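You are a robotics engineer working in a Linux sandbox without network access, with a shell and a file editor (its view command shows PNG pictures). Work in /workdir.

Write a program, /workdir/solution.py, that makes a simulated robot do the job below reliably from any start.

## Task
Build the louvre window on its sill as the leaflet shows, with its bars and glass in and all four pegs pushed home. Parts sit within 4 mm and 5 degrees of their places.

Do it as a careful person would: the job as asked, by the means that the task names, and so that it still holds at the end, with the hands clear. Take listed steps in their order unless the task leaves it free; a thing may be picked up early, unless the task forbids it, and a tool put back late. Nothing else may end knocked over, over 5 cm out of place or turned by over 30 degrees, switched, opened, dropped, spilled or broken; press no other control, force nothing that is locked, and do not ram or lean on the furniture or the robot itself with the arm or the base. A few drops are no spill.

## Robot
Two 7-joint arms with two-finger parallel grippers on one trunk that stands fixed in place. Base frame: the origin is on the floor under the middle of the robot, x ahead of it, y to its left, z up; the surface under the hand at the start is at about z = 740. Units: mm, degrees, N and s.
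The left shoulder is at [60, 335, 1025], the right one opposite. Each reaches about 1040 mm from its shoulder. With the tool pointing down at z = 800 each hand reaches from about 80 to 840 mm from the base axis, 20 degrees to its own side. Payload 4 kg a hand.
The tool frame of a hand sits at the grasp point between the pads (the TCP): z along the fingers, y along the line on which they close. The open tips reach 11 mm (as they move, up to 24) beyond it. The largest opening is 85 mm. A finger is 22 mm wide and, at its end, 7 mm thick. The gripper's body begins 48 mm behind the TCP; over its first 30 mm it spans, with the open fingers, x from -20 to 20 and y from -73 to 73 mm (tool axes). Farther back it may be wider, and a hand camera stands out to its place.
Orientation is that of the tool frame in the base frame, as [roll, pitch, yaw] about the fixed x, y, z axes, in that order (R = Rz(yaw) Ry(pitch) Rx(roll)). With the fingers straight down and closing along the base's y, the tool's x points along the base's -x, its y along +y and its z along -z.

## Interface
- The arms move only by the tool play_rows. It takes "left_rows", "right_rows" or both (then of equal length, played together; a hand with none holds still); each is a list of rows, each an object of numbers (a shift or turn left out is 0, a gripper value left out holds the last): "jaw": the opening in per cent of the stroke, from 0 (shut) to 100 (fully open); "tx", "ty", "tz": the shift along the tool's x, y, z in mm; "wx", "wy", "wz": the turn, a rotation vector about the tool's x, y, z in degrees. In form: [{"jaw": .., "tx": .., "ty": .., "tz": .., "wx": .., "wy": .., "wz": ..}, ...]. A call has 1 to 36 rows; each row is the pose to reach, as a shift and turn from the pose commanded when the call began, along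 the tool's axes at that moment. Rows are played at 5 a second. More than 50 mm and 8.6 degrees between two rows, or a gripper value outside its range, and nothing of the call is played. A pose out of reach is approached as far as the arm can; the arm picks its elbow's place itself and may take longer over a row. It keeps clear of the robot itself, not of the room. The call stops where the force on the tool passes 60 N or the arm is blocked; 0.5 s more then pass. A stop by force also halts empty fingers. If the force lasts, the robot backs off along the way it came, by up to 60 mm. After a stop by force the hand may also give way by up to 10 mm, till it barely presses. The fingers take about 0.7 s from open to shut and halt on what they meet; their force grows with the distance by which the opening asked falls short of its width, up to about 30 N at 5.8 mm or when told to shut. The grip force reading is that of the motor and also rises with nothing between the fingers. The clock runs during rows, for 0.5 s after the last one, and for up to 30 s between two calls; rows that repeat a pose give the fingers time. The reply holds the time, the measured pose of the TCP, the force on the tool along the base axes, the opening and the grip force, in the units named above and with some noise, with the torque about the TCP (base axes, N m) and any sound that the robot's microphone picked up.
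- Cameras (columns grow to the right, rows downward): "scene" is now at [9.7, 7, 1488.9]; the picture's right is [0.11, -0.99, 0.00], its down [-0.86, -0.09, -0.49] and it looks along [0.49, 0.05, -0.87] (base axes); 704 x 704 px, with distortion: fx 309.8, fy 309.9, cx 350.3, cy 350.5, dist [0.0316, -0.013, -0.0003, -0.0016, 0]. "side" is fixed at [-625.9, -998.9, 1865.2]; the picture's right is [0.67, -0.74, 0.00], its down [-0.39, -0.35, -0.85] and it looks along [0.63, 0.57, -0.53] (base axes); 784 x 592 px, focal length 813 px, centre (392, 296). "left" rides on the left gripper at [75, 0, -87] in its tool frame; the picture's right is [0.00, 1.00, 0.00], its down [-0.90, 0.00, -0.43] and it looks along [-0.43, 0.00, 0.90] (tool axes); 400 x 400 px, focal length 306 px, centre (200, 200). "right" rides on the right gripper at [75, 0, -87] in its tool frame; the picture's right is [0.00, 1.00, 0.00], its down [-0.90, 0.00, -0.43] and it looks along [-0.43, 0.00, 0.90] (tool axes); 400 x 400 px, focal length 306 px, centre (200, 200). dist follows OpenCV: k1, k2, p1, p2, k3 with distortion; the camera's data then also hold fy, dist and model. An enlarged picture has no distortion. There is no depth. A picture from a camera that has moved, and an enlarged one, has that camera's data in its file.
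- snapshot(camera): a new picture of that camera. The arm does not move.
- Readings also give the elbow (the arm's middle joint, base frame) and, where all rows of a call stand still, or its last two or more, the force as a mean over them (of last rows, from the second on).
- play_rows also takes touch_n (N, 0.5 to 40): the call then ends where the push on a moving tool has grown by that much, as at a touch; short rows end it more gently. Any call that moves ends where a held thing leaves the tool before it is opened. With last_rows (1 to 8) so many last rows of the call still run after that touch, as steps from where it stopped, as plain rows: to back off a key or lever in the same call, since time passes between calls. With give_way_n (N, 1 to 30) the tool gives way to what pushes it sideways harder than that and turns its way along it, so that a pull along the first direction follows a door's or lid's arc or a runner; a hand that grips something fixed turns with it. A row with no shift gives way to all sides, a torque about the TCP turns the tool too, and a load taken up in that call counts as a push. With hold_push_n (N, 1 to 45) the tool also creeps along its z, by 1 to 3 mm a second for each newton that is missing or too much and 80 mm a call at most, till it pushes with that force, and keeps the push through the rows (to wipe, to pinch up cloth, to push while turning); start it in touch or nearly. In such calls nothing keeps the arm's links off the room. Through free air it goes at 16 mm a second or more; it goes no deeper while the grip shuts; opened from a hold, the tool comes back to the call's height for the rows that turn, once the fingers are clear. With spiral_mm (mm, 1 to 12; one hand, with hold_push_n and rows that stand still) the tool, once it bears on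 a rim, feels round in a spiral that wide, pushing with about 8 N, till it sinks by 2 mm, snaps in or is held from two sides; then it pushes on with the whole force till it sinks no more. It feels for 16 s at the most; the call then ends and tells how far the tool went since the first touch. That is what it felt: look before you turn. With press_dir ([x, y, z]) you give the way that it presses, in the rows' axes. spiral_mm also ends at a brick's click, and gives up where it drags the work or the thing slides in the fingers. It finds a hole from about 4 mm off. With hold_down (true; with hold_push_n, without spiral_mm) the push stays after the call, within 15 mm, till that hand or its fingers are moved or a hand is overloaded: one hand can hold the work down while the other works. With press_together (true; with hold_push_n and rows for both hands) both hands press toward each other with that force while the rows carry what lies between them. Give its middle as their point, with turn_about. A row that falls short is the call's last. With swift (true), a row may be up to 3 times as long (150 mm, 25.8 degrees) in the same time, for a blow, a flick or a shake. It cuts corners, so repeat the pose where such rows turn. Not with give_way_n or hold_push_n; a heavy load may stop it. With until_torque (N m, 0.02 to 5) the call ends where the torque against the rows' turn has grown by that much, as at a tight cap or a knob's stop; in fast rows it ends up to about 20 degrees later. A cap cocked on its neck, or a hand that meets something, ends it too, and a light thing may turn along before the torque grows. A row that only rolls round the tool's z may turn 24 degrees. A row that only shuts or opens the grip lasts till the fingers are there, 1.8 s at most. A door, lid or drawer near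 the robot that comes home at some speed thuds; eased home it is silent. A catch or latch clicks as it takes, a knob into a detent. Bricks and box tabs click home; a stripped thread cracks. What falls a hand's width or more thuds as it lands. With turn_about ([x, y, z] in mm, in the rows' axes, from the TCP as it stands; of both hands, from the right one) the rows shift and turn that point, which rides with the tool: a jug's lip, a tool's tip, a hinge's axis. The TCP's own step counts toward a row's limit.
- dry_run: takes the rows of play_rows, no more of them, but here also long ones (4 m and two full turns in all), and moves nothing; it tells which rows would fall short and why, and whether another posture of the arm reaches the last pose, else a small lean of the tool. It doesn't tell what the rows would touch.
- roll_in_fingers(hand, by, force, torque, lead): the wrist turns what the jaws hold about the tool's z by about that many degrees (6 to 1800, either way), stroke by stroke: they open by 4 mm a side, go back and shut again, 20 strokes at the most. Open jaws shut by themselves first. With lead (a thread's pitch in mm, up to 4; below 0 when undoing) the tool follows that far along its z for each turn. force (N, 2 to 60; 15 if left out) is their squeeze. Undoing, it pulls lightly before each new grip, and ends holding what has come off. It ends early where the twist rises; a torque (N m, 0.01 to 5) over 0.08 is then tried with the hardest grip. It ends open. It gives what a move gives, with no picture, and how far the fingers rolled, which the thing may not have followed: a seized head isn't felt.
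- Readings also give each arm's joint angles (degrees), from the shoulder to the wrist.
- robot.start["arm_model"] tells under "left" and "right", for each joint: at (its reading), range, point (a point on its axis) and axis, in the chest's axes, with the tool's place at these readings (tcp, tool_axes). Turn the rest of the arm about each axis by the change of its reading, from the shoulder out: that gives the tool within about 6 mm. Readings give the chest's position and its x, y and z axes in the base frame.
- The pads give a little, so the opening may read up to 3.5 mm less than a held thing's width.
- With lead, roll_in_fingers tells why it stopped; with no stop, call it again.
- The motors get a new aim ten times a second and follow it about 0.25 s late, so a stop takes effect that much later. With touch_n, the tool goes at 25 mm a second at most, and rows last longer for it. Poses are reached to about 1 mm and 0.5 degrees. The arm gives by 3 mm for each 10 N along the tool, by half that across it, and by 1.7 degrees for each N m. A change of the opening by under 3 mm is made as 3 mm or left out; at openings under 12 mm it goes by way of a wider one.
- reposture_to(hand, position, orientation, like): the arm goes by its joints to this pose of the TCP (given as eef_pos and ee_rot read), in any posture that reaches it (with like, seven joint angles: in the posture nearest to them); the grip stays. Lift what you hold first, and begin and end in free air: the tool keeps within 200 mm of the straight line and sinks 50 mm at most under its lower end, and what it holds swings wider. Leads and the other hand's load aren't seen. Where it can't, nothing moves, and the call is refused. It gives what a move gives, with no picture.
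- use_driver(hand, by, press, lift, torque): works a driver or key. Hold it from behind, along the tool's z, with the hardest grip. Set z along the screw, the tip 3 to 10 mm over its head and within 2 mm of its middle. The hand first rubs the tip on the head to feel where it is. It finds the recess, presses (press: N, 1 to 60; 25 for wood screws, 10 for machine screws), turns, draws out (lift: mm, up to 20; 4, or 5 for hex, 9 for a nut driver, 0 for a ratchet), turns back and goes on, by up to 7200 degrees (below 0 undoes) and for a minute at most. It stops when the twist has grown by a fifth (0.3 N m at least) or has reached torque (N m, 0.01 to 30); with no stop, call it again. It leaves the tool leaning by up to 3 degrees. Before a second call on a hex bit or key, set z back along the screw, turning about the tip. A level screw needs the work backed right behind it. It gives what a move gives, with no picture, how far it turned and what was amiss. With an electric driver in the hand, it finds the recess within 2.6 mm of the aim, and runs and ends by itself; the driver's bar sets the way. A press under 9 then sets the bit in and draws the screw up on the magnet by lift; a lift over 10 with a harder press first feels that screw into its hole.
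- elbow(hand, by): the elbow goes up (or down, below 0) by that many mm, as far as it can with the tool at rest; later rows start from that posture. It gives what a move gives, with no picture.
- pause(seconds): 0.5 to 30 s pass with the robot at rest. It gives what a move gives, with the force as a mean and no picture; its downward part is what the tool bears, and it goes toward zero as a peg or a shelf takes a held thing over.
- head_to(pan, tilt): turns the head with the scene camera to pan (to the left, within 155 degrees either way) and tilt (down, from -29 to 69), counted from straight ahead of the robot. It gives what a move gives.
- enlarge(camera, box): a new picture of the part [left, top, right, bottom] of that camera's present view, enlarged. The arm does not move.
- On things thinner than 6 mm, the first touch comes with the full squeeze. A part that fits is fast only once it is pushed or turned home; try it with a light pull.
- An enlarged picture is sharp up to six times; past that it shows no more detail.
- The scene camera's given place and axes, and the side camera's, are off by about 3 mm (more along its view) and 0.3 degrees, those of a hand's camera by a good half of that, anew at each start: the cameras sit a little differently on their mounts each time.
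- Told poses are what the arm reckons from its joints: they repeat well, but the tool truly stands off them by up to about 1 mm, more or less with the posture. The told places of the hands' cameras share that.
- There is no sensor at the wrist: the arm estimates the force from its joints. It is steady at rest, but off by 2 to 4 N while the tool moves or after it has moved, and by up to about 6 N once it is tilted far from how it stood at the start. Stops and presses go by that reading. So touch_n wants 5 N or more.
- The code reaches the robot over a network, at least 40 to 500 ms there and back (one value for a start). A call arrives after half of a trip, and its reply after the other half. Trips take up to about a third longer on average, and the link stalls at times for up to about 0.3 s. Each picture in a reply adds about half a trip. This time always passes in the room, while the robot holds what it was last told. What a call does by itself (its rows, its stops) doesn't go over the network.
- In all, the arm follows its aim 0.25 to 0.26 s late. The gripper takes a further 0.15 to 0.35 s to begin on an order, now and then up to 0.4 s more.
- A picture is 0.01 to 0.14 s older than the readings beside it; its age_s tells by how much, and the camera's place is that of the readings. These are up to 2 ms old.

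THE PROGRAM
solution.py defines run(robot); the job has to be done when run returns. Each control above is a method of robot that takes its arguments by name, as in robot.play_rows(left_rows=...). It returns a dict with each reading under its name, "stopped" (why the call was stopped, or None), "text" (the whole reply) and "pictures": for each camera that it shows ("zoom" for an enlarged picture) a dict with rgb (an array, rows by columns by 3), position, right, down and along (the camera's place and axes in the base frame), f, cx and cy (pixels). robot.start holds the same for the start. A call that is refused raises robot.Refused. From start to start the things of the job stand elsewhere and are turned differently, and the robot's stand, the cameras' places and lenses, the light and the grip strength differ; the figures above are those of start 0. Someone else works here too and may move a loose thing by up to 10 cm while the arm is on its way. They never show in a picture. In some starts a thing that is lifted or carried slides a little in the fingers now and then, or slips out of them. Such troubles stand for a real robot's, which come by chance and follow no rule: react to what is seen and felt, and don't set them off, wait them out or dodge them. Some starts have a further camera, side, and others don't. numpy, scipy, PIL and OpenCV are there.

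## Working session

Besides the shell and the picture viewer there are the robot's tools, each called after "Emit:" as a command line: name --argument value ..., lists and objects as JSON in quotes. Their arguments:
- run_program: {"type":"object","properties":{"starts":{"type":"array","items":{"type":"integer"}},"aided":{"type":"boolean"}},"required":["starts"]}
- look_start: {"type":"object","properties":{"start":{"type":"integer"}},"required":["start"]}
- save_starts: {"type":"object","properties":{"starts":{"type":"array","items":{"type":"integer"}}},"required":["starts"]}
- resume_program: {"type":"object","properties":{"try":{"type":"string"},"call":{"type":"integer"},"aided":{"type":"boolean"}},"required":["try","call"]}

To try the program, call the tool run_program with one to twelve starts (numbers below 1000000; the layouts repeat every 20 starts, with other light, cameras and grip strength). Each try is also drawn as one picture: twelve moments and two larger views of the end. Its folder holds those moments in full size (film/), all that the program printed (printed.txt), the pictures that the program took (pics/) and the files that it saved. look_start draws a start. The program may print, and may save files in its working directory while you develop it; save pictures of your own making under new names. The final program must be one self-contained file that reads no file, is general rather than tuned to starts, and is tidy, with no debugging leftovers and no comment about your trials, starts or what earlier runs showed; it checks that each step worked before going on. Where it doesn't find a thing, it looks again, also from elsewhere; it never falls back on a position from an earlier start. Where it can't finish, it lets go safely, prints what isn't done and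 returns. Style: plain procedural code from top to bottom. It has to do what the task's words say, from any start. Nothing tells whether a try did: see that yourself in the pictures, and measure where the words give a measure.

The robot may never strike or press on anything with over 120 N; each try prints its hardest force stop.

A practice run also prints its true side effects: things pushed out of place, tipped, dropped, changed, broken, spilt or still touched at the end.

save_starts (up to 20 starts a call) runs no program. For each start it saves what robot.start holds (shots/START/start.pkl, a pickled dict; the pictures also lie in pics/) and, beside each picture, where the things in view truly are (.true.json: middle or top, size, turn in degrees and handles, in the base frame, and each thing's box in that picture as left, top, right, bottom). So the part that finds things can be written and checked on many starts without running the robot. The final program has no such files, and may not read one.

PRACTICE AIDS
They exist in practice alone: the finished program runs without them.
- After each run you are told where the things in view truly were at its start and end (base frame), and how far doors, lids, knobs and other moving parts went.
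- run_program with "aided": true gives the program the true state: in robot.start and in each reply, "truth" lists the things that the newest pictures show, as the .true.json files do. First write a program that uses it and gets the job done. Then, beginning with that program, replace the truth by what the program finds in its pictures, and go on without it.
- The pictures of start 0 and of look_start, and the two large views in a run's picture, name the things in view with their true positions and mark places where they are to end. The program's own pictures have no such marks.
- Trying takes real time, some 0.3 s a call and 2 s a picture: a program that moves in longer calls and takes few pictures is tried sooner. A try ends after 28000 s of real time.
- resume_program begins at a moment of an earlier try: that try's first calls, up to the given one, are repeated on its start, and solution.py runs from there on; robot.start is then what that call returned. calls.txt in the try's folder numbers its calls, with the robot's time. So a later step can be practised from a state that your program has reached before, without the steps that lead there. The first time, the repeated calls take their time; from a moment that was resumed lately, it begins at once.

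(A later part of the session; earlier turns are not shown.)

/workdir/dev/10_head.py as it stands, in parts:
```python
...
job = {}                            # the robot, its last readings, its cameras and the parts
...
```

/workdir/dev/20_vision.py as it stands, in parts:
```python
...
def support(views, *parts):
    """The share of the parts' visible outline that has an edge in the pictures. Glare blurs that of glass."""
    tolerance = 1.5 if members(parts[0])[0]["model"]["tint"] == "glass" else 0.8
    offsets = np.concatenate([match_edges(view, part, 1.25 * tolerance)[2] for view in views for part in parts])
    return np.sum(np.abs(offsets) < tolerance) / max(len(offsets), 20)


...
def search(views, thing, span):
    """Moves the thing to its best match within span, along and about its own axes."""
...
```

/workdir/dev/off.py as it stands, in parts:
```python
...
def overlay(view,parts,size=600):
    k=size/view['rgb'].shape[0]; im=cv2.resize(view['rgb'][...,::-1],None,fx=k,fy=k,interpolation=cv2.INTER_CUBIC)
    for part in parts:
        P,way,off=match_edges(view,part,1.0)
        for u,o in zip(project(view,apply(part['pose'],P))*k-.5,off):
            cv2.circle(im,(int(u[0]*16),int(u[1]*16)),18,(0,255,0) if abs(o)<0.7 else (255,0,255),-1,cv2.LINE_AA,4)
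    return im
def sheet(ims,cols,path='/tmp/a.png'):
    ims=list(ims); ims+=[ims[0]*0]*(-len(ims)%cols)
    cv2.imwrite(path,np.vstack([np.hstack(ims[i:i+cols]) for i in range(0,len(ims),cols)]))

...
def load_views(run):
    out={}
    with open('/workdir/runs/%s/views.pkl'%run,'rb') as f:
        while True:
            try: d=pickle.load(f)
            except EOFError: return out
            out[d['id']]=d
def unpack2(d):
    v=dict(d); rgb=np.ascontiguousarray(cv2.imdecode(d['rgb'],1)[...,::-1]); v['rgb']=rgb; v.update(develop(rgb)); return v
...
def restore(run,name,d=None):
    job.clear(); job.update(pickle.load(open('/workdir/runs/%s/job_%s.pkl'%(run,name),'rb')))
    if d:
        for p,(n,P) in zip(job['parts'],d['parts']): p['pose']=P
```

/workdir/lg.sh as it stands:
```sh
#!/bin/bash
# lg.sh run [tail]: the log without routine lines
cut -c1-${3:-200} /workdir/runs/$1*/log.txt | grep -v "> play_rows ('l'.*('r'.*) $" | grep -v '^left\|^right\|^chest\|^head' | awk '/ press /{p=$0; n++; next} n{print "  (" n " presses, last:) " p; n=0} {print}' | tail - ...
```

Emit:
run_program --starts '[77,78,79,61]'

```text
start 77: the program ran to its end; ended at 963 s after 539 calls; force stops 0; side effects: none; picture: runs/040_start77/film.png
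truly, at the start (base frame, mm): window sill middle [602.0, 67.0, 760.0], turned -87.0 degrees; left jamb middle [460.0, 319.0, 885.0], turned -92.0 degrees; right jamb middle [580.0, 329.0, 885.0], turned -92.0 degrees; burglar bar middle [374.0, -202.0, 875.0], turned -94.0 degrees; burglar bar middle [417.0, -199.0, 875.0], turned -94.0 degrees; burglar bar middle [458.0, -207.0, 875.0], turned -94.0 degrees; burglar bar middle [501.0, -205.0, 875.0], turned -94.0 degrees; burglar bar middle [541.0, -213.0, 875.0], turned -94.0 degrees; glass blade middle [555.0, 516.0, 788.0], turned 13.0 degrees; glass blade middle [563.0, 480.0, 788.0], turned 13.0 degrees; glass blade middle [571.0, 445.0, 788.0], turned 13.0 degrees; head rail middle [378.0, 39.0, 756.0], turned -90.0 degrees; frame peg middle [434.0, -321.0, 763.0], turned -60.0 degrees; frame peg middle [450.0, -349.0, 763.0], turned -60.0 degrees; frame peg middle [466.0, -377.0, 763.0], turned -60.0 degrees; frame peg middle [482.0, -405.0, 763.0], turned -60.0 degrees
truly, at the end (base frame, mm): window sill middle [605.0, 68.0, 760.0], turned -87.0 degrees; left jamb middle [564.0, 198.0, 885.0], turned -87.0 degrees; right jamb middle [579.0, -67.0, 885.0], turned -87.0 degrees; burglar bar middle [587.0, 155.0, 877.0], turned -78.0 degrees; burglar bar middle [589.0, 111.0, 877.0], turned -78.0 degrees; burglar bar middle [592.0, 68.0, 877.0], turned -78.0 degrees; burglar bar middle [595.0, 23.0, 877.0], turned -81.0 degrees; burglar bar middle [597.0, -21.0, 877.0], turned -83.0 degrees; glass blade middle [560.0, 66.0, 951.0], turned -87.0 degrees; glass blade middle [560.0, 65.0, 885.0], turned -87.0 degrees; glass blade middle [560.0, 65.0, 819.0], turned -87.0 degrees; head rail middle [572.0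, 65.0, 1006.0], turned -87.0 degrees; frame peg middle [434.0, -322.0, 763.0], turned -61.0 degrees; frame peg middle [546.0, 203.0, 1004.0], turned -87.0 degrees; frame peg middle [568.0, -73.0, 765.0], turned -87.0 degrees; frame peg middle [552.0, 204.0, 765.0], turned -88.0 degrees
Looking again, as the sill is not where it was.
Looking again, as the sill is not where it was.
Looking again, as the sill is not where it was.
Looking again, as the sill is not where it was.
Looking again, as the sill is not where it was.
Looking again, as the sill is not where it was.
Looking again, as the sill is not where it was.
Looking again, as the sill is not where it was.
Stopping, as the peg does not go home.
Not in place: peg, peg.

start 78: the program ran to its end; ended at 645 s after 279 calls; force stops 0; side effects: none; picture: runs/040_start78/film.png
truly, at the start (base frame, mm): window sill middle [545.0, 67.0, 760.0], turned -91.0 degrees; left jamb middle [457.0, 321.0, 885.0], turned -88.0 degrees; right jamb middle [577.0, 338.0, 885.0], turned -88.0 degrees; burglar bar middle [504.0, -224.0, 875.0], turned -81.0 degrees; burglar bar middle [545.0, -212.0, 875.0], turned -81.0 degrees; burglar bar middle [587.0, -211.0, 875.0], turned -81.0 degrees; burglar bar middle [628.0, -199.0, 875.0], turned -81.0 degrees; burglar bar middle [669.0, -198.0, 875.0], turned -81.0 degrees; glass blade middle [528.0, 497.0, 788.0], turned -10.0 degrees; glass blade middle [521.0, 461.0, 788.0], turned -10.0 degrees; glass blade middle [515.0, 426.0, 788.0], turned -10.0 degrees; head rail middle [412.0, 39.0, 756.0], turned -93.0 degrees; frame peg middle [564.0, -327.0, 763.0], turned -108.0 degrees; frame peg middle [554.0, -358.0, 763.0], turned -108.0 degrees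; frame peg middle [544.0, -388.0, 763.0], turned -108.0 degrees; frame peg middle [534.0, -419.0, 763.0], turned -108.0 degrees
truly, at the end (base frame, mm): window sill middle [545.0, 67.0, 760.0], turned -91.0 degrees; left jamb middle [513.0, 200.0, 885.0], turned -91.0 degrees; right jamb middle [508.0, -65.0, 885.0], turned -91.0 degrees; burglar bar middle [536.0, 155.0, 877.0], turned -78.0 degrees; burglar bar middle [531.0, 114.0, 877.0], turned 21.0 degrees; burglar bar middle [532.0, 67.0, 877.0], turned -81.0 degrees; burglar bar middle [528.0, 22.0, 877.0], turned -82.0 degrees; burglar bar middle [527.0, -21.0, 877.0], turned -83.0 degrees; glass blade middle [528.0, 497.0, 788.0], turned -10.0 degrees; glass blade middle [521.0, 461.0, 788.0], turned -10.0 degrees; glass blade middle [515.0, 426.0, 788.0], turned -10.0 degrees; head rail middle [415.0, 52.0, 756.0], turned -86.0 degrees; frame peg middle [564.0, -327.0, 763.0], turned -108.0 degrees; frame peg middle [554.0, -358.0, 763.0], turned -108.0 degrees; frame peg middle [544.0, -388.0, 763.0], turned -108.0 degrees; frame peg middle [534.0, -419.0, 763.0], turned -108.0 degrees
Looking again, as the bar slipped out of the fingers.
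Looking again, as the head rail slipped out of the fingers.
Looking again, as the head rail is not to be seen in the fingers.
Looking again, as the head rail is not to be seen in the fingers.
Looking again, as the head rail is not to be seen in the fingers.
Stopping, as the head rail slipped out of the fingers.
Not in place: head rail, glass blade, glass blade, glass blade, peg, peg, peg, peg.

start 79: the program ran to its end; ended at 659 s after 370 calls; force stops 0; side effects: none; picture: runs/040_start79/film.png
truly, at the start (base frame, mm): window sill middle [577.0, 61.0, 760.0], turned -97.0 degrees; left jamb middle [440.0, 304.0, 885.0], turned -91.0 degrees; right jamb middle [560.0, 315.0, 885.0], turned -91.0 degrees; burglar bar middle [443.0, -218.0, 875.0], turned -88.0 degrees; burglar bar middle [486.0, -211.0, 875.0], turned -88.0 degrees; burglar bar middle [527.0, -214.0, 875.0], turned -88.0 degrees; burglar bar middle [569.0, -208.0, 875.0], turned -88.0 degrees; burglar bar middle [611.0, -211.0, 875.0], turned -88.0 degrees; glass blade middle [620.0, 473.0, 788.0], turned -5.0 degrees; glass blade middle [617.0, 437.0, 788.0], turned -5.0 degrees; glass blade middle [614.0, 401.0, 788.0], turned -5.0 degrees; head rail middle [380.0, 26.0, 756.0], turned -86.0 degrees; frame peg middle [393.0, -314.0, 763.0], turned -72.0 degrees; frame peg middle [403.0, -345.0, 763.0], turned -72.0 degrees; frame peg middle [413.0, -375.0, 763.0], turned -72.0 degrees; frame peg middle [423.0, -406.0, 763.0], turned -72.0 degrees
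truly, at the end (base frame, mm): window sill middle [571.0, 64.0, 760.0], turned -90.0 degrees; left jamb middle [537.0, 196.0, 885.0], turned -91.0 degrees; right jamb middle [536.0, -69.0, 885.0], turned -90.0 degrees; burglar bar middle [561.0, 149.0, 877.0], turned -99.0 degrees; burglar bar middle [560.0, 108.0, 877.0], turned -85.0 degrees; burglar bar middle [561.0, 61.0, 877.0], turned -81.0 degrees; burglar bar middle [560.0, 22.0, 877.0], turned -95.0 degrees; burglar bar middle [554.0, -21.0, 877.0], turned -81.0 degrees; glass blade middle [620.0, 473.0, 788.0], turned -5.0 degrees; glass blade middle [617.0, 437.0, 788.0], turned -5.0 degrees; glass blade middle [614.0, 401.0, 788.0], turned -5.0 degrees; head rail middle [500.0, 310.0, 796.0], turned -180.0 degrees; frame peg middle [393.0, -314.0, 763.0], turned -72.0 degrees; frame peg middle [403.0, -345.0, 763.0], turned -72.0 degrees; frame peg middle [487.0, -72.0, 765.0], turned -96.0 degrees; frame peg middle [526.0, 202.0, 765.0], turned -90.0 degrees
Looking again, as the sill is not where it was.
Looking again, as the sill is not where it was.
Looking again, as the sill is not where it was.
Looking again, as the sill is not where it was.
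Looking again, as the sill is not where it was.
Looking again, as the sill is not where it was.
Looking again, as the sill is not where it was.
Looking again, as the sill is not where it was.
Stopping, as the peg does not go home.
Not in place: head rail, glass blade, glass blade, glass blade, peg, peg, peg.

start 61: the program ran to its end; ended at 1162 s after 537 calls; force stops 0; side effects: none; picture: runs/040_start61/film.png
truly, at the start (base frame, mm): window sill middle [602.0, 60.0, 760.0], turned -92.0 degrees; left jamb middle [464.0, 300.0, 885.0], turned -87.0 degrees; right jamb middle [583.0, 319.0, 885.0], turned -87.0 degrees; burglar bar middle [372.0, -192.0, 875.0], turned -99.0 degrees; burglar bar middle [415.0, -193.0, 875.0], turned -99.0 degrees; burglar bar middle [455.0, -205.0, 875.0], turned -99.0 degrees; burglar bar middle [498.0, -206.0, 875.0], turned -99.0 degrees; burglar bar middle [537.0, -217.0, 875.0], turned -99.0 degrees; glass blade middle [488.0, 497.0, 788.0], turned -14.0 degrees; glass blade middle [479.0, 463.0, 788.0], turned -14.0 degrees; glass blade middle [470.0, 428.0, 788.0], turned -14.0 degrees; head rail middle [443.0, 63.0, 756.0], turned -79.0 degrees; frame peg middle [421.0, -322.0, 763.0], turned -117.0 degrees; frame peg middle [407.0, -350.0, 763.0], turned -117.0 degrees; frame peg middle [393.0, -379.0, 763.0], turned -117.0 degrees; frame peg middle [378.0, -407.0, 763.0], turned -117.0 degrees
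truly, at the end (base frame, mm): window sill middle [602.0, 59.0, 760.0], turned -89.0 degrees; left jamb middle [567.0, 190.0, 885.0], turned -89.0 degrees; right jamb middle [570.0, -74.0, 885.0], turned -90.0 degrees; burglar bar middle [587.0, 146.0, 877.0], turned -80.0 degrees; burglar bar middle [588.0, 103.0, 877.0], turned -79.0 degrees; burglar bar middle [589.0, 59.0, 877.0], turned -81.0 degrees; burglar bar middle [590.0, 14.0, 877.0], turned -79.0 degrees; burglar bar middle [590.0, -30.0, 877.0], turned -83.0 degrees; glass blade middle [556.0, 57.0, 951.0], turned -89.0 degrees; glass blade middle [556.0, 57.0, 885.0], turned -89.0 degrees; glass blade middle [556.0, 57.0, 819.0], turned -89.0 degrees; head rail middle [569.0, 58.0, 1006.0], turned -89.0 degrees; frame peg middle [551.0, 197.0, 764.0], turned -89.0 degrees; frame peg middle [555.0, -81.0, 764.0], turned -89.0 degrees; frame peg middle [550.0, 196.0, 1004.0], turned -89.0 degrees; frame peg middle [377.0, -408.0, 763.0], turned -117.0 degrees
Looking again, as the sill is not where it was.
Looking again, as the sill is not where it was.
Looking again, as the sill is not where it was.
Looking again, as the sill is not where it was.
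Looking again, as the sill is not where it was.
Looking again, as the sill is not where it was.
Looking again, as the sill is not where it was.
Looking again, as the sill is not where it was.
Stopping, as the peg does not go home.
Not in place: peg, peg.
```

```bash
cd /workdir; for s in 77 78 79 61; do echo == $s; grep -E "check|SAVE" runs/040_start$s/log.txt | awk '{ if ($2=="====") printf "\n%s: ", $4; else printf "%s(%s,%s) ", $4,$3,$5}' | grep -v trouble | grep '('; done
```

```text
== 77
peg1_0: 0.94(175,372) 0.99(178,156) 
peg1_1: 0.84(205,362) 0.96(208,92) 
peg2_0: 0.87(253,341) 0.83(256,237) 
peg2_1: 0.85(284,331) 0.75(287,237) 
glass_blade1_0: 0.82(327,305) 
glass_blade2_0: 0.70(346,306) 
glass_blade3_0: 0.70(367,305) 
peg3_0: 0.65(426,306) 0.62(429,306) 
peg3_1: 1.00(450,45) 0.00(453,0) 
peg3_2: 1.00(461,42) 0.15(464,3) 
peg3_3: 1.00(472,46) 0.00(475,0) 
peg3_4: 1.00(483,37) 0.00(486,0) 
peg3_5: 1.00(494,37) 0.00(497,0) 
peg3_6: 1.00(505,31) 0.05(508,1) 
peg3_7: 1.00(516,43) 0.00(519,0) 
peg3_8: 0.97(527,35) 0.00(530,0) 
== 78
== 79
peg1_0: 0.97(188,372) 1.00(191,158) 
peg1_1: 0.88(220,358) 0.97(223,119) 
peg2_0: 0.69(268,336) 0.67(271,177) 
peg2_1: 0.49(299,310) 
peg2_2: 0.50(308,311) 
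peg2_3: 0.47(317,311) 
peg2_4: 0.47(326,311) 
peg2_5: 0.51(335,311) 
peg2_6: 0.46(344,311) 
peg2_7: 0.49(353,310) 
peg2_8: 0.48(362,311) 
== 61
peg1_0: 0.98(189,368) 1.00(192,156) 
peg1_1: 0.98(214,356) 1.00(217,144) 
peg2_0: 0.72(258,334) 0.63(261,211) 
peg2_1: 0.70(284,325) 0.64(287,213) 
glass_blade1_0: 0.59(322,302) 
glass_blade2_0: 0.65(342,299) 
glass_blade3_0: 0.65(361,298) 
peg3_0: 0.79(427,300) 0.79(430,300) 
peg3_1: 0.70(452,14) 0.00(455,0) 
peg3_2: 0.90(463,18) 0.00(466,0) 
peg3_3: 0.45(474,9) 
peg3_4: 0.55(481,11) 0.00(484,0) 
peg3_5: 0.80(492,16) 0.00(495,0) 
peg3_6: 0.65(503,13) 0.00(506,0) 
peg3_7: 0.65(514,13) 0.00(517,0) 
peg3_8: 0.55(525,11) 0.00(528,0) 
```

```bash
cd /workdir && ./lg.sh 040_start78 400 220 | sed -n '20,200p'
```

```text
32 jamb stand [517.5 330.0 780.0][0.00 0.00 1.97] [0.00 0.92 0.82 0.00 0.66 0.74 0.69 0.74 0.97 0.00 0.96]
32 agreement [0.86 0.91 0.77 0.83 0.99 1.00]
33 spot rack of glass [33] [520.7 461.3 750.0][-0.00 -0.00 -10.38] [-29.3 11.3 0.0 -0.0 -0.0 -10.4] 0.95
34 spot rack of glass [34] [520.4 461.6 750.0][0.00 -0.00 -10.38] [-0.4 0.2 -0.0 0.0 0.0 -0.0] 1.00
34 ==== SAVE bar1_0 call 34
36 spot bar rack [36] [587.3 -208.4 780.0][-0.00 0.00 8.98] [-0.1 -0.3 0.0 -0.0 -0.0 0.0] 0.96
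38 grip bar [1.0 -1.5 0.5] [-28.3, 17.0, -53.8, 109.8, 28.2, 41.1, 148.8]
44 sight [43, 44] [-0.3 0.1 0.0 -0.2 0.0 0.1] held [1.00] [1.00 1.00] anchors [0.99 1.00] ['[-0.6 0.6 -0.3]', '[-0.1 -0.1 0.1]']
46 lined [0.16 0.26 -0.10] [0.18 -0.37 -0.01] [34.7, 45.3, -42.2, 55.9, 47.5, 75.1, 121.0]
46 in [0.22 0.22 34.90 0.18 -0.37 -0.01] [0.5 -2.3 -2.1]
47 in [-0.02 0.07 0.30 0.18 -0.37 -0.01] [-1.3 -0.5 5.7]
52 spot sill [52] [545.1 67.2 780.0][0.00 0.00 -1.06] [0.0 0.0 0.0 0.0 0.0 0.0] 1.00
52 inspect bar 52 [0.0 -0.0 0.0 0.2 1.3 -0.0] [1.00]
52 ==== SAVE bar2_0 call 52
54 spot bar rack [54] [587.3 -208.8 780.0][-0.00 0.00 8.97] [0.0 -0.3 0.0 0.0 -0.0 -0.0] 0.98
56 grip bar [-0.6 -1.8 -0.1] [-16.9, 20.0, -41.3, 103.2, 26.1, 42.1, 152.4]
58    > play_rows ('r', '[546.4 -216.1 1048.9]', '[-1.8 0.0 -1.1]', 0.0) stopped in row 5 (right hand): the held thing left the tool
59 TROUBLE the bar slipped out of the fingers
59 time_s: 102.4
59 ==== SAVE trouble59 call 59
64 spot sill [64] [545.1 67.2 780.0][0.00 0.00 -1.06] [-0.0 -0.0 0.0 0.0 0.0 -0.0] 1.00
64 inspect bar 64 [0.0 0.0 0.0 -1.0 0.4 0.0] [0.15]
64 ==== SAVE bar2_1 call 64
71 hunt [65, 67, 69, 71] [545.9 -214.5 889.5][154.97 -89.94 -95.49] 0.36
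72 reposture right [-27.2, 13.7, -21.6, 67.3, 5.0, 100.2, 156.9] [143.9, -378.9, 1433.9]
73     -> [-49.4, 20.4, -60.0, 66.7, 18.0, 102.3, 145.0] [145.9, -443.0, 1420.9] [449.9 -409.7 1179.9][-179.90 -0.10 150.00]
80 hunt [74, 76, 78, 80] [545.8 -214.4 890.2][-0.66 -89.73 59.12] 0.36
80 hunt [74, 76, 78, 80] [545.9 -214.6 891.3][-69.00 -89.68 126.03] 0.41
80 recognise [546.0 -214.8 875.5][-173.75 -89.75 -127.33] [0.95 0.95 0.94 0.94] [0.38 0.97 0.97 0.90]
80 plan right 11 True 0 10 [545.7 -215.2 990.5][179.84 21.79 88.86]
83 near [0.33 0.99 0.96 0.94 0.78]
87 seize [-0.6 -0.3 0.1 -0.0 0.3 -0.0]
87 grip bar [-0.9 0.7 1.0] [17.3, 35.2, -13.8, 72.8, 26.6, 84.9, 54.6]
91 spot sill [91] [545.1 67.2 780.0][0.00 0.00 -1.06] [-0.0 0.0 0.0 0.0 0.0 0.0] 0.99
91 ==== SAVE bar2_2 call 91
95 sight [94, 95] [-1.1 0.1 1.3 0.0 0.3 -0.0] held [1.00] [1.00 1.00] anchors [0.98 1.00] ['[-0.3 0.4 -0.1]', '[0.0 0.0 -0.0]']
97 lined [0.43 0.09 0.31] [-0.07 0.18 0.22] [32.9, 39.3, -33.7, 63.6, 38.8, 69.7, 124.1]
97 in [0.44 0.00 35.31 -0.07 0.18 0.22] [-2.1 -1.0 -2.9]
98 in [1.34 -0.07 -0.59 -0.07 0.18 0.22] [-0.4 -1.2 3.4]
102 reposture right [-28.1, 13.3, -22.9, 67.7, 5.3, 99.9, 156.5] [140.1, -380.0, 1435.1]
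103     -> [-49.3, 20.4, -60.0, 66.7, 18.2, 102.4, 144.8] [145.9, -443.0, 1421.1] [449.9 -410.1 1179.9][-179.70 0.00 149.90]
104 spot sill [104] [545.1 67.2 780.0][0.00 0.00 -1.06] [0.0 -0.0 0.0 0.0 0.0 -0.0] 1.00
104 inspect bar 104 [-0.0 0.0 -0.0 -1.4 -0.6 -0.0] [0.96]
104 ==== SAVE bar3_0 call 104
106 spot bar rack [106] [587.4 -208.6 780.0][-0.00 0.00 8.95] [0.1 0.2 0.0 0.0 -0.0 -0.0] 0.97
108 grip bar [-0.1 -0.7 -0.7] [-24.1, 31.7, -58.4, 95.4, 43.2, 51.2, 140.6]
114 sight [113, 114] [-1.3 0.4 0.1 0.1 0.2 -0.1] held [0.99] [1.00 0.98] anchors [0.98 1.00] ['[-0.2 0.6 -0.1]', '[0.0 0.0 -0.1]']
116 lined [-0.07 0.04 0.01] [-0.07 -0.14 -0.10] [20.7, 39.2, -51.0, 72.0, 50.0, 71.4, 115.9]
116 in [-0.06 0.05 35.01 -0.07 -0.14 -0.10] [1.2 0.1 -0.8]
117 in [1.05 0.54 0.81 -0.07 -0.24 -0.10] [-0.3 -1.7 4.6]
122 spot sill [122] [545.1 67.2 780.0][0.00 0.00 -1.06] [0.0 0.0 0.0 0.0 0.0 -0.0] 1.00
122 inspect bar 122 [0.0 0.0 -0.0 -0.3 -0.3 0.0] [1.00]
122 ==== SAVE bar4_0 call 122
124 spot bar rack [124] [587.6 -209.1 780.0][-0.00 0.00 8.97] [0.1 -0.5 0.0 -0.0 -0.0 0.0] 0.99
126 grip bar [-0.8 -0.7 -1.2] [-17.7, 34.7, -51.7, 87.6, 41.6, 52.5, 144.3]
132 sight [131, 132] [-1.1 0.8 1.1 -0.1 0.4 0.1] held [1.00] [1.00 1.00] anchors [1.00 1.00] ['[-0.3 0.6 -0.1]', '[-0.1 0.1 0.1]']
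134 lined [0.42 0.41 0.01] [0.35 -0.05 0.25] [14.8, 34.0, -49.1, 79.7, 45.8, 65.6, 117.8]
134 in [0.47 0.35 35.01 0.35 -0.05 0.25] [-1.8 -0.3 -2.0]
135 in [0.29 0.47 -0.49 0.35 -0.05 0.25] [-0.4 1.2 3.2]
140 spot sill [140] [545.1 67.2 780.0][0.00 0.00 -1.06] [0.0 -0.0 0.0 0.0 0.0 0.0] 1.00
140 inspect bar 140 [-0.0 0.0 -0.0 0.6 -1.3 -0.0] [1.00]
140 ==== SAVE bar5_0 call 140
142 spot bar rack [142] [587.4 -208.8 780.0][-0.00 0.00 8.74] [-0.1 0.3 0.0 0.0 -0.0 -0.2] 1.00
144 grip bar [-0.4 -0.3 -1.1] [-12.1, 38.3, -45.9, 78.7, 39.4, 55.1, 148.6]
150 sight [149, 150] [-1.0 0.8 0.1 0.0 0.1 0.0] held [1.00] [1.00 1.00] anchors [1.00 1.00] ['[-0.3 0.3 -0.2]', '[-0.1 0.1 0.1]']
153 lined [-0.50 -0.64 0.08] [0.08 -0.19 -0.08] [11.1, 29.4, -46.0, 85.0, 41.6, 62.2, 119.5]
153 in [-0.57 -0.58 35.08 0.08 -0.19 -0.08] [-0.7 -0.6 -1.6]
154    > play_rows ('r', '[529.0 -21.1 991.5]', '[-1.0 1.2 1.0]', 10.0) stopped in row 21 (right hand): TOUCH
155 in [0.11 -1.02 -0.02 -0.20 -0.19 -0.09] [-0.9 1.2 1.2]
160 spot sill [160] [545.1 67.2 780.0][0.00 0.00 -1.06] [0.0 -0.0 0.0 0.0 0.0 -0.0] 1.00
160 inspect bar 160 [-0.0 0.1 -0.0 -0.1 -1.2 -0.0] [0.97]
160 ==== SAVE jamb1_0 call 160
162 spot jamb stand [162] [517.5 329.8 780.0][0.00 0.00 1.94] [-0.0 -0.2 -0.0 -0.0 -0.0 -0.0] 0.99
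164 grip jamb [0.7 -1.6 2.4] [-56.8, 11.5, -65.9, 113.8, 18.9, 44.9, 159.5]
170 sight [169, 170] [13.4 1.2 38.5 -0.1 8.0 -0.3] held [0.54 0.94] [0.93 0.94] anchors [0.98 1.00] ['[0.4 0.4 -0.1]', '[-0.0 -0.0 0.0]']
173 sight [172, 173] [-0.1 -0.6 0.9 -0.1 -0.2 -0.1] held [0.95] [0.99 0.94] anchors [0.96 1.00] ['[0.4 -0.0 0.2]', '[-0.0 -0.0 0.1]']
175 lined [-0.18 0.07 0.18] [0.07 -0.03 -0.09] [-123.0, -7.5, -134.8, 101.5, -0.2, 47.7, 168.5]
175 in [-0.20 0.03 34.18 0.07 -0.03 -0.09] [0.3 -0.4 -1.8]
176 in [1.80 -0.17 -0.60 -0.03 -0.23 -0.14] [-0.4 -0.4 3.8]
179 reposture left [-164.5, -15.3, -135.8, 67.5, -10.9, 101.2, 175.4] [166.9, 283.0, 1428.8]
180     -> [-50.1, 20.6, -61.1, 66.9, 18.3, 102.2, 144.6] [144.9, 445.1, 1420.9] [450.0 409.9 1179.9][-180.00 0.00 -150.00]
181 spot sill [181] [545.1 67.2 780.0][0.00 0.00 -1.06] [0.0 -0.0 0.0 0.0 0.0 0.0] 0.99
181 inspect jamb 181 [-0.1 0.4 -1.3 -0.1 0.4 -0.1] [0.87]
181 ==== SAVE jamb2_0 call 181
183 spot jamb stand [183] [517.0 329.7 780.0][0.00 0.00 1.98] [-0.4 -0.1 -0.0 -0.0 0.0 0.0] 1.00
185 grip jamb [0.6 -1.4 2.3] [-38.4, 30.3, -59.4, 94.4, 37.9, 55.9, 146.6]
191 sight [190, 191] [-2.1 0.0 3.7 -0.0 0.1 0.2] held [0.95] [0.95 0.85] anchors [0.97 1.00] ['[0.5 0.0 -0.0]', '[-0.0 0.0 -0.0]']
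193 lined [-0.15 -0.30 0.10] [0.37 0.12 -0.10] [-106.3, -41.4, -122.2, 65.7, -26.4, 72.9, 156.5]
193 in [-0.09 -0.48 34.10 0.37 0.12 -0.10] [0.4 -0.8 -1.5]
194 in [-0.85 -0.88 -2.61 0.37 0.32 -0.10] [0.9 -1.8 0.2]
197 reposture left [-165.1, -15.4, -136.8, 67.2, -10.5, 101.3, 175.4] [167.9, 284.0, 1428.9]
198     -> [-49.7, 20.4, -60.4, 66.8, 18.1, 102.2, 144.6] [144.9, 443.0, 1421.0] [449.9 409.6 1179.8][-180.00 0.00 -149.80]
199 spot sill [199] [545.1 67.2 780.0][0.00 0.00 -1.06] [-0.0 0.0 0.0 0.0 0.0 -0.0] 0.97
199 inspect jamb 199 [-0.1 -0.3 -1.5 0.1 0.4 -0.4] [0.84]
199 ==== SAVE peg1_0 call 199
200 spot head rail [200] [412.1 39.2 772.0][-0.00 -0.00 -3.28] [-0.1 -0.0 -0.0 -0.0 -0.0 0.0] 1.00
201 spot head rail [201] [412.1 39.3 772.0][-0.00 -0.00 -3.28] [0.0 0.1 -0.0 -0.0 0.0 -0.0] 1.00
202 spot jamb stand [202] [517.3 330.0 780.0][0.00 0.00 2.02] [0.2 0.3 -0.0 -0.0 0.0 0.0] 0.91
203 spot jamb stand [203] [517.5 330.2 780.0][0.00 0.00 2.06] [0.2 0.2 -0.0 -0.0 0.0 0.0] 0.97
205 spot head rail [205] [411.9 40.1 772.0][-0.00 -0.00 -3.29] [-0.3 0.8 -0.0 -0.0 0.0 -0.0] 0.95
207 grip head rail [0.3 -1.5 0.9] [11.6, 45.2, -30.6, 110.4, 26.4, 24.9, 36.6]
210    > play_rows ('l', '[412.0 43.8 1100.2]', '[0.9 -1.8 0.9]', 5.6) stopped in row 10 (left hand): the held thing left the tool heard: thud
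211 TROUBLE the head rail slipped out of the fingers
211 time_s: 437.0
211 ==== SAVE trouble211 call 211
216 spot sill [216] [545.1 67.2 780.0][0.00 0.00 -1.07] [0.0 -0.0 0.0 0.0 0.0 -0.0] 0.97
216 ==== SAVE peg1_1 call 216
223 hunt [217, 219, 221, 223] [414.2 40.6 757.5][-178.08 0.49 86.88] 0.47
231 hunt [225, 227, 229, 231] [414.4 41.5 757.6][-0.92 -0.40 -93.06] 0.48
231 hunt [225, 227, 229, 231] [414.9 40.9 756.2][-179.44 -0.25 87.21] 0.48
231 recognise [414.5 40.6 756.1][-179.96 -0.05 87.10] [0.78 0.97 0.93 0.93 0.96 0.78 0.93 0.93] [1.00 0.96 0.78 0.94]
231 plan right 114 False 0 58.0 [416.5 80.5 763.1][-179.96 -0.05 87.10]
234 near [1.00 0.96 0.79 0.94 1.00]
236 seize [-0.0 -0.3 0.0 0.2 -0.4 -0.3]
236 grip head rail [-1.8 -1.2 -2.4] [34.8, 53.5, -25.4, 84.0, 27.0, 49.1, 18.3]
238 pass left 38 True 58 [342.9 -2.8 1179.9][91.77 -48.39 170.23] [371.4 9.9 1149.8][102.03 47.57 8.57]
243 offered [1.9 -0.6 -4.6 -3.0 0.4 0.8] [0.34 0.99] [-50.8, 59.2, -105.0, 135.0, 40.8, -11.0, 58.1]
243 offered [0.6 13.0 2.8 -6.1 0.7 -0.1] [0.57 0.67] [-50.8, 59.2, -105.0, 135.0, 40.8, -11.0, 58.1]
243 TROUBLE the head rail is not to be seen in the fingers
243 time_s: 540.9
243 ==== SAVE trouble243 call 243
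250 spot sill [250] [544.9 67.2 780.0][0.00 0.00 -1.09] [-0.1 0.0 0.0 0.0 0.0 -0.0] 0.93
250 ==== SAVE peg1_2 call 250
250 pass left 39 True 58 [339.1 -9.8 1174.2][79.48 -39.30 -175.37] [370.3 9.9 1151.5][109.94 36.33 19.73]
255 offered [-0.4 -2.7 7.3 -10.5 0.2 -0.3] [0.27 0.71] [-45.1, 76.6, -103.5, 135.3, 44.2, -9.1, 77.1]
255 offered [-0.3 -5.5 7.1 -10.6 -0.5 -0.2] [0.37 0.71] [-45.1, 76.6, -103.5, 135.3, 44.2, -9.1, 77.1]
255 TROUBLE the head rail is not to be seen in the fingers
255 time_s: 577.8
255 ==== SAVE trouble255 call 255
260 reposture left [-23.0, 12.8, -15.4, 67.9, 3.4, 99.6, 158.6] [142.1, 370.8, 1435.1]
261     -> [-49.4, 20.4, -59.8, 66.6, 17.9, 102.3, 145.1] [145.9, 443.0, 1421.0] [450.4 410.2 1179.7][180.00 -0.10 -150.00]
263 spot sill [263] [545.0 67.2 780.0][0.00 0.00 -1.09] [0.1 -0.0 0.0 0.0 0.0 0.0] 0.92
263 ==== SAVE peg1_3 call 263
263 pass left 39 True 58 [336.3 -6.6 1171.3][84.48 -33.30 178.72] [370.7 9.9 1150.8][103.39 31.55 13.12]
268 offered [5.5 11.2 -1.6 -10.3 0.7 2.7] [0.24 0.44] [-47.2, 69.1, -103.2, 135.9, 42.5, -10.9, 79.5]
268 offered [-0.1 -0.6 11.1 -15.1 -0.5 -0.3] [0.60 0.71] [-47.2, 69.1, -103.2, 135.9, 42.5, -10.9, 79.5]
268 TROUBLE the head rail is not to be seen in the fingers
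268 time_s: 617.9
268 ==== SAVE trouble268 call 268
274    > play_rows ('r', '[419.3 80.2 957.3]', '[1.4 0.6 -0.8]', 31.2) stopped in row 28 (right hand): the held thing left the tool heard: thud
275 GAVE UP the head rail slipped out of the fingers
275 time_s: 638.6
275 ==== SAVE trouble275 call 275
```

```bash
cd /workdir && cat mont.py; cat > dev/t22.py <<'E'
exec(open('/workdir/dev/off.py').read())
ims=[]
for run,name,i in (('040_start79','peg2_1',299),('040_start61','glass_blade1_0',322),('040_start77','peg3_1',450),('040_start77','peg3_0',426)):
    V=load_views(run); restore(run,name,V[i]); v=unpack2(V[i]); 
    print(support([v],job['sill']),[round(support([v],b),2) for b in job['bars']])
    ims.append(overlay(v,[job['sill']]+job['bars'],700))
sheet(ims,2)
E
python dev/t22.py
```

```text
import sys
from PIL import Image, ImageDraw
# usage: mont.py out cols size files...
out,cols,size=sys.argv[1],int(sys.argv[2]),int(sys.argv[3]); fs=sys.argv[4:]
rows=(len(fs)+cols-1)//cols
ims=[Image.open(f).convert('RGB') for f in fs]
h=int(size*ims[0].height/ims[0].width)
W=Image.new('RGB',(cols*size,rows*h))
for j,(f,im) in enumerate(zip(fs,ims)):
    s=min(size/im.width,h/im.height)
    im=im.resize((int(im.width*s),int(im.height*s)),Image.LANCZOS)
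    ImageDraw.Draw(im).text((3,3),f.split('/')[-1],fill=(255,255,0))
    W.paste(im,((j%cols)*size,(j//cols)*h))
W.save(out)
0.9548387096774194 [np.float64(0.35), np.float64(0.47), np.float64(0.3), np.float64(0.37), np.float64(0.39)]
0.9735099337748344 [np.float64(0.37), np.float64(0.97), np.float64(0.48), np.float64(0.29), np.float64(0.73)]
1.0 [np.float64(0.0), np.float64(0.0), np.float64(0.0), np.float64(0.0), np.float64(0.0)]
0.6993464052287581 [np.float64(0.66), np.float64(0.67), np.float64(0.6), np.float64(0.65), np.float64(0.61)]
```

View /tmp/a.png

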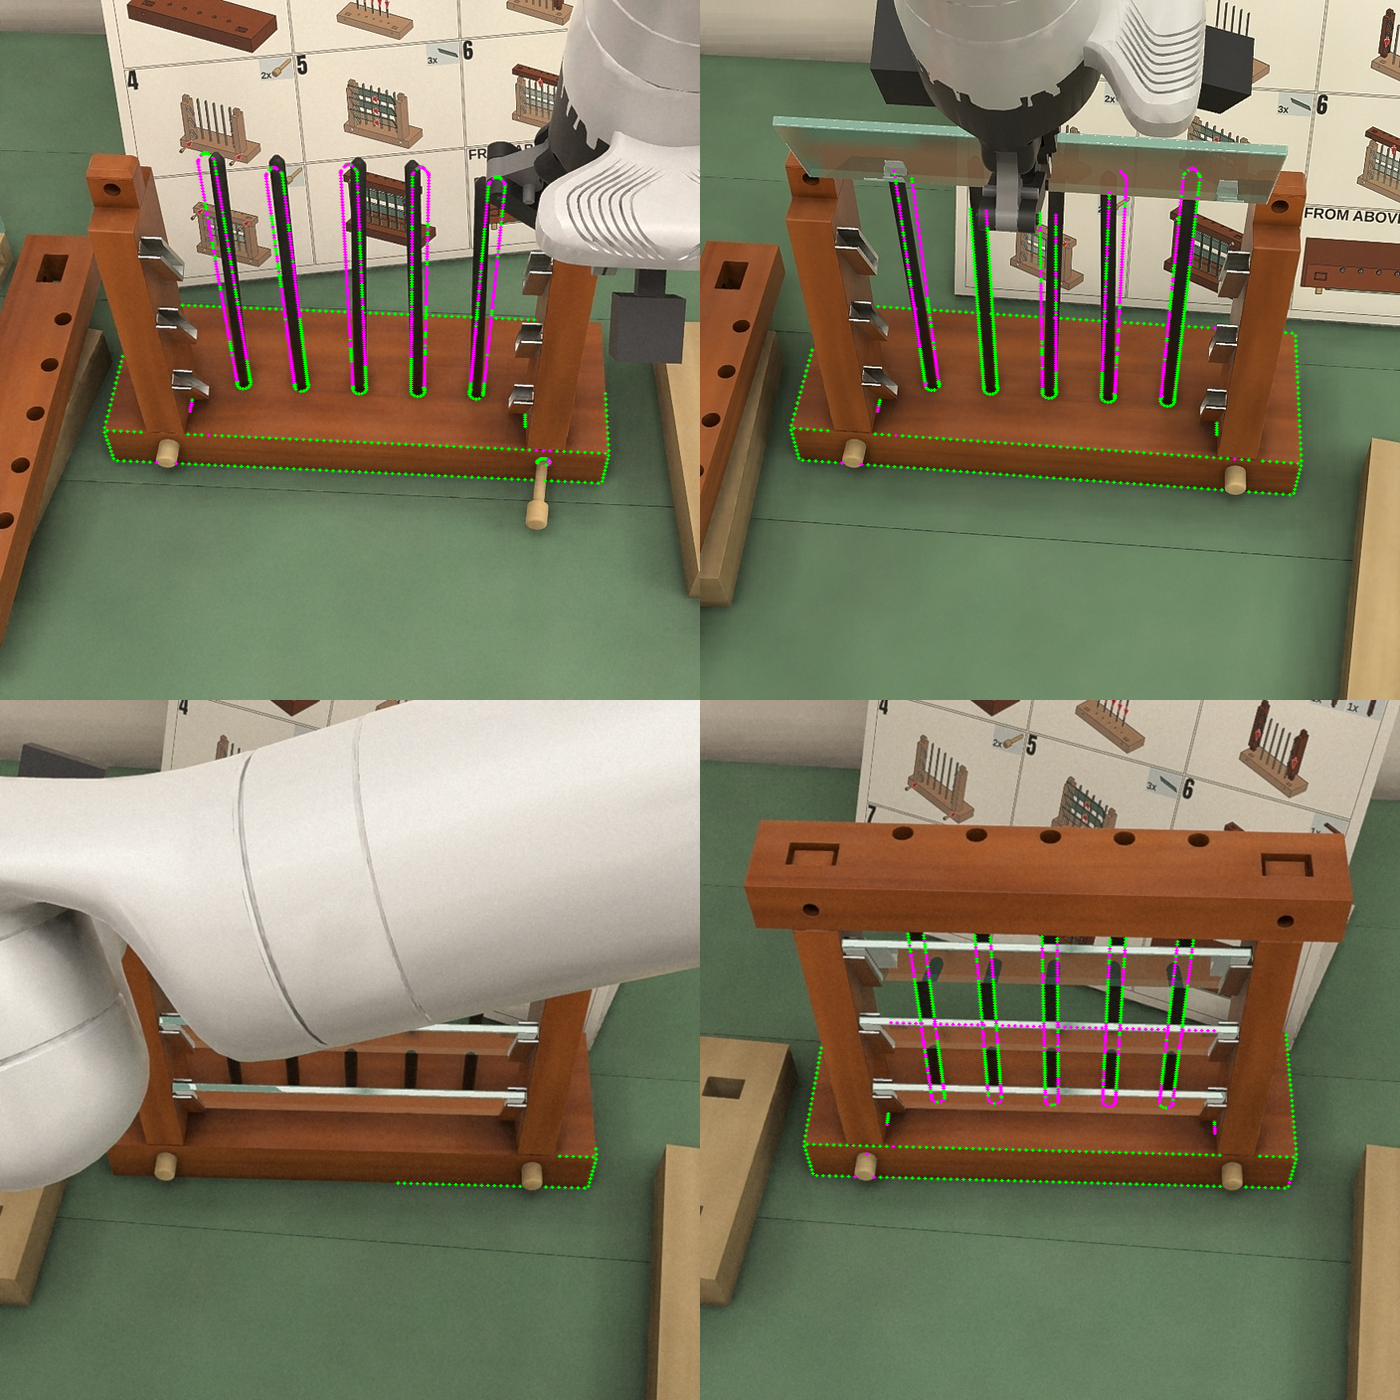

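```bash
cd /workdir && python - <<'E'
import glob,re
for f in sorted(glob.glob('runs/0[1-4]*/log.txt')):
    if '039_' in f: continue
    part='';out=[];n=0
    for l in open(f):
        m=re.match(r'(\d+) grip ([a-z ]+) \[',l)
        if m: part=m.group(2); n+=1; g=int(m.group(1))
        m=re.match(r'(\d+) sight \[.*?\] \[(.*?)\]',l)
        if m:
            v=list(map(float,m.group(2).split()))
            if max(abs(v[0]),abs(v[2]))>5: out.append('%d:%s %s'%(n,part,[v[0],v[2],v[4]]))
        if 'left the tool' in l and l[0].isdigit(): out.append('%d:%s OUT +%d %s'%(n,part,int(l.split()[0])-g,re.search(r"'\[.*?\]'",l).group(0)+re.search(r'row \d+',l).group(0)))
    print(f[5:-8],n,*out,sep=' | ')
E
```

```text
010_start21 | 8 | 1:bar [-5.8, 1.4, 1.7] | 7:jamb [0.9, 8.3, -0.3]
011_start21 | 5 | 5:glass blade [-1.1, 5.3, 0.2]
012_start21 | 3
013_start21 | 3
014_start22 | 9
014_start24 | 1 | 1:bar [0.1, -6.4, -0.8]
015_start22 | 2
016_start22 | 2
017_start22 | 2
018_start22 | 2
020_start22 | 2
021_start22 | 3
022_start22 | 7 | 7:head rail OUT +3 '[352.2 71.7 902.0]'row 3
023_start23 | 13 | 11:glass blade [-0.5, 7.1, -0.3] | 12:glass blade [-0.6, 6.6, -0.1]
023_start25 | 16 | 1:bar [0.5, 5.9, 0.7] | 1:bar [0.6, 5.4, 1.7] | 1:bar [1.7, 6.3, 0.4]
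023_start27 | 8
023_start28 | 14
024_start25 | 0
025_start23 | 0
026_start40 | 5 | 5:bar OUT +11 '[514.8 -26.3 1088.2]'row 3
026_start41 | 9
026_start42 | 16
026_start43 | 15 | 13:head rail [-1.4, 6.6, 0.1]
026_start44 | 16
026_start45 | 0
026_start46 | 16
026_start47 | 15
026_start48 | 16
026_start49 | 7 | 7:jamb [-9.6, -12.7, 2.2]
026_start50 | 7
026_start51 | 15
027_start46 | 0
028_start46 | 0
029_start46 | 0
030_start46 | 0
031_start46 | 0
033_start46 | 1
034_start46 | 1
035_start40 | 9
035_start41 | 12
035_start43 | 11 | 7:jamb [1.1, 9.4, -0.4]
035_start45 | 11 | 7:jamb [-0.0, 9.3, -0.2]
035_start47 | 9
035_start49 | 12 | 7:jamb [-2.1, 5.1, 0.1]
035_start50 | 9 | 7:jamb [1.4, 6.4, -0.8]
035_start52 | 11
035_start53 | 9
035_start54 | 16
035_start55 | 3 | 3:bar OUT +3 '[544.4 61.4 1060.5]'row 9
035_start56 | 12
036_start40 | 1
037_start47 | 0
038_start57 | 1 | 1:bar OUT +2 '[374.5 -198.5 1062.5]'row 6
038_start58 | 10
038_start59 | 10 | 10:head rail OUT +3 '[501.8 310.3 959.3]'row 4
038_start70 | 28
040_start61 | 15 | 14:head rail [1.4, -6.4, -0.6]
040_start77 | 14
040_start78 | 10 | 2:bar OUT +2 '[546.4 -216.1 1048.9]'row 5 | 7:jamb [13.4, 38.5, 8.0] | 9:head rail OUT +3 '[412.0 43.8 1100.2]'row 10 | 10:head rail OUT +38 '[419.3 80.2 957.3]'row 28
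040_start79 | 10 | 7:jamb [-0.3, 7.0, -0.2]
```

```bash
cd /workdir && python mont.py /tmp/a.png 3 500 runs/040_start78/ov02{42,43,44,54,55,56}.jpg
```

```text
(no output)
```

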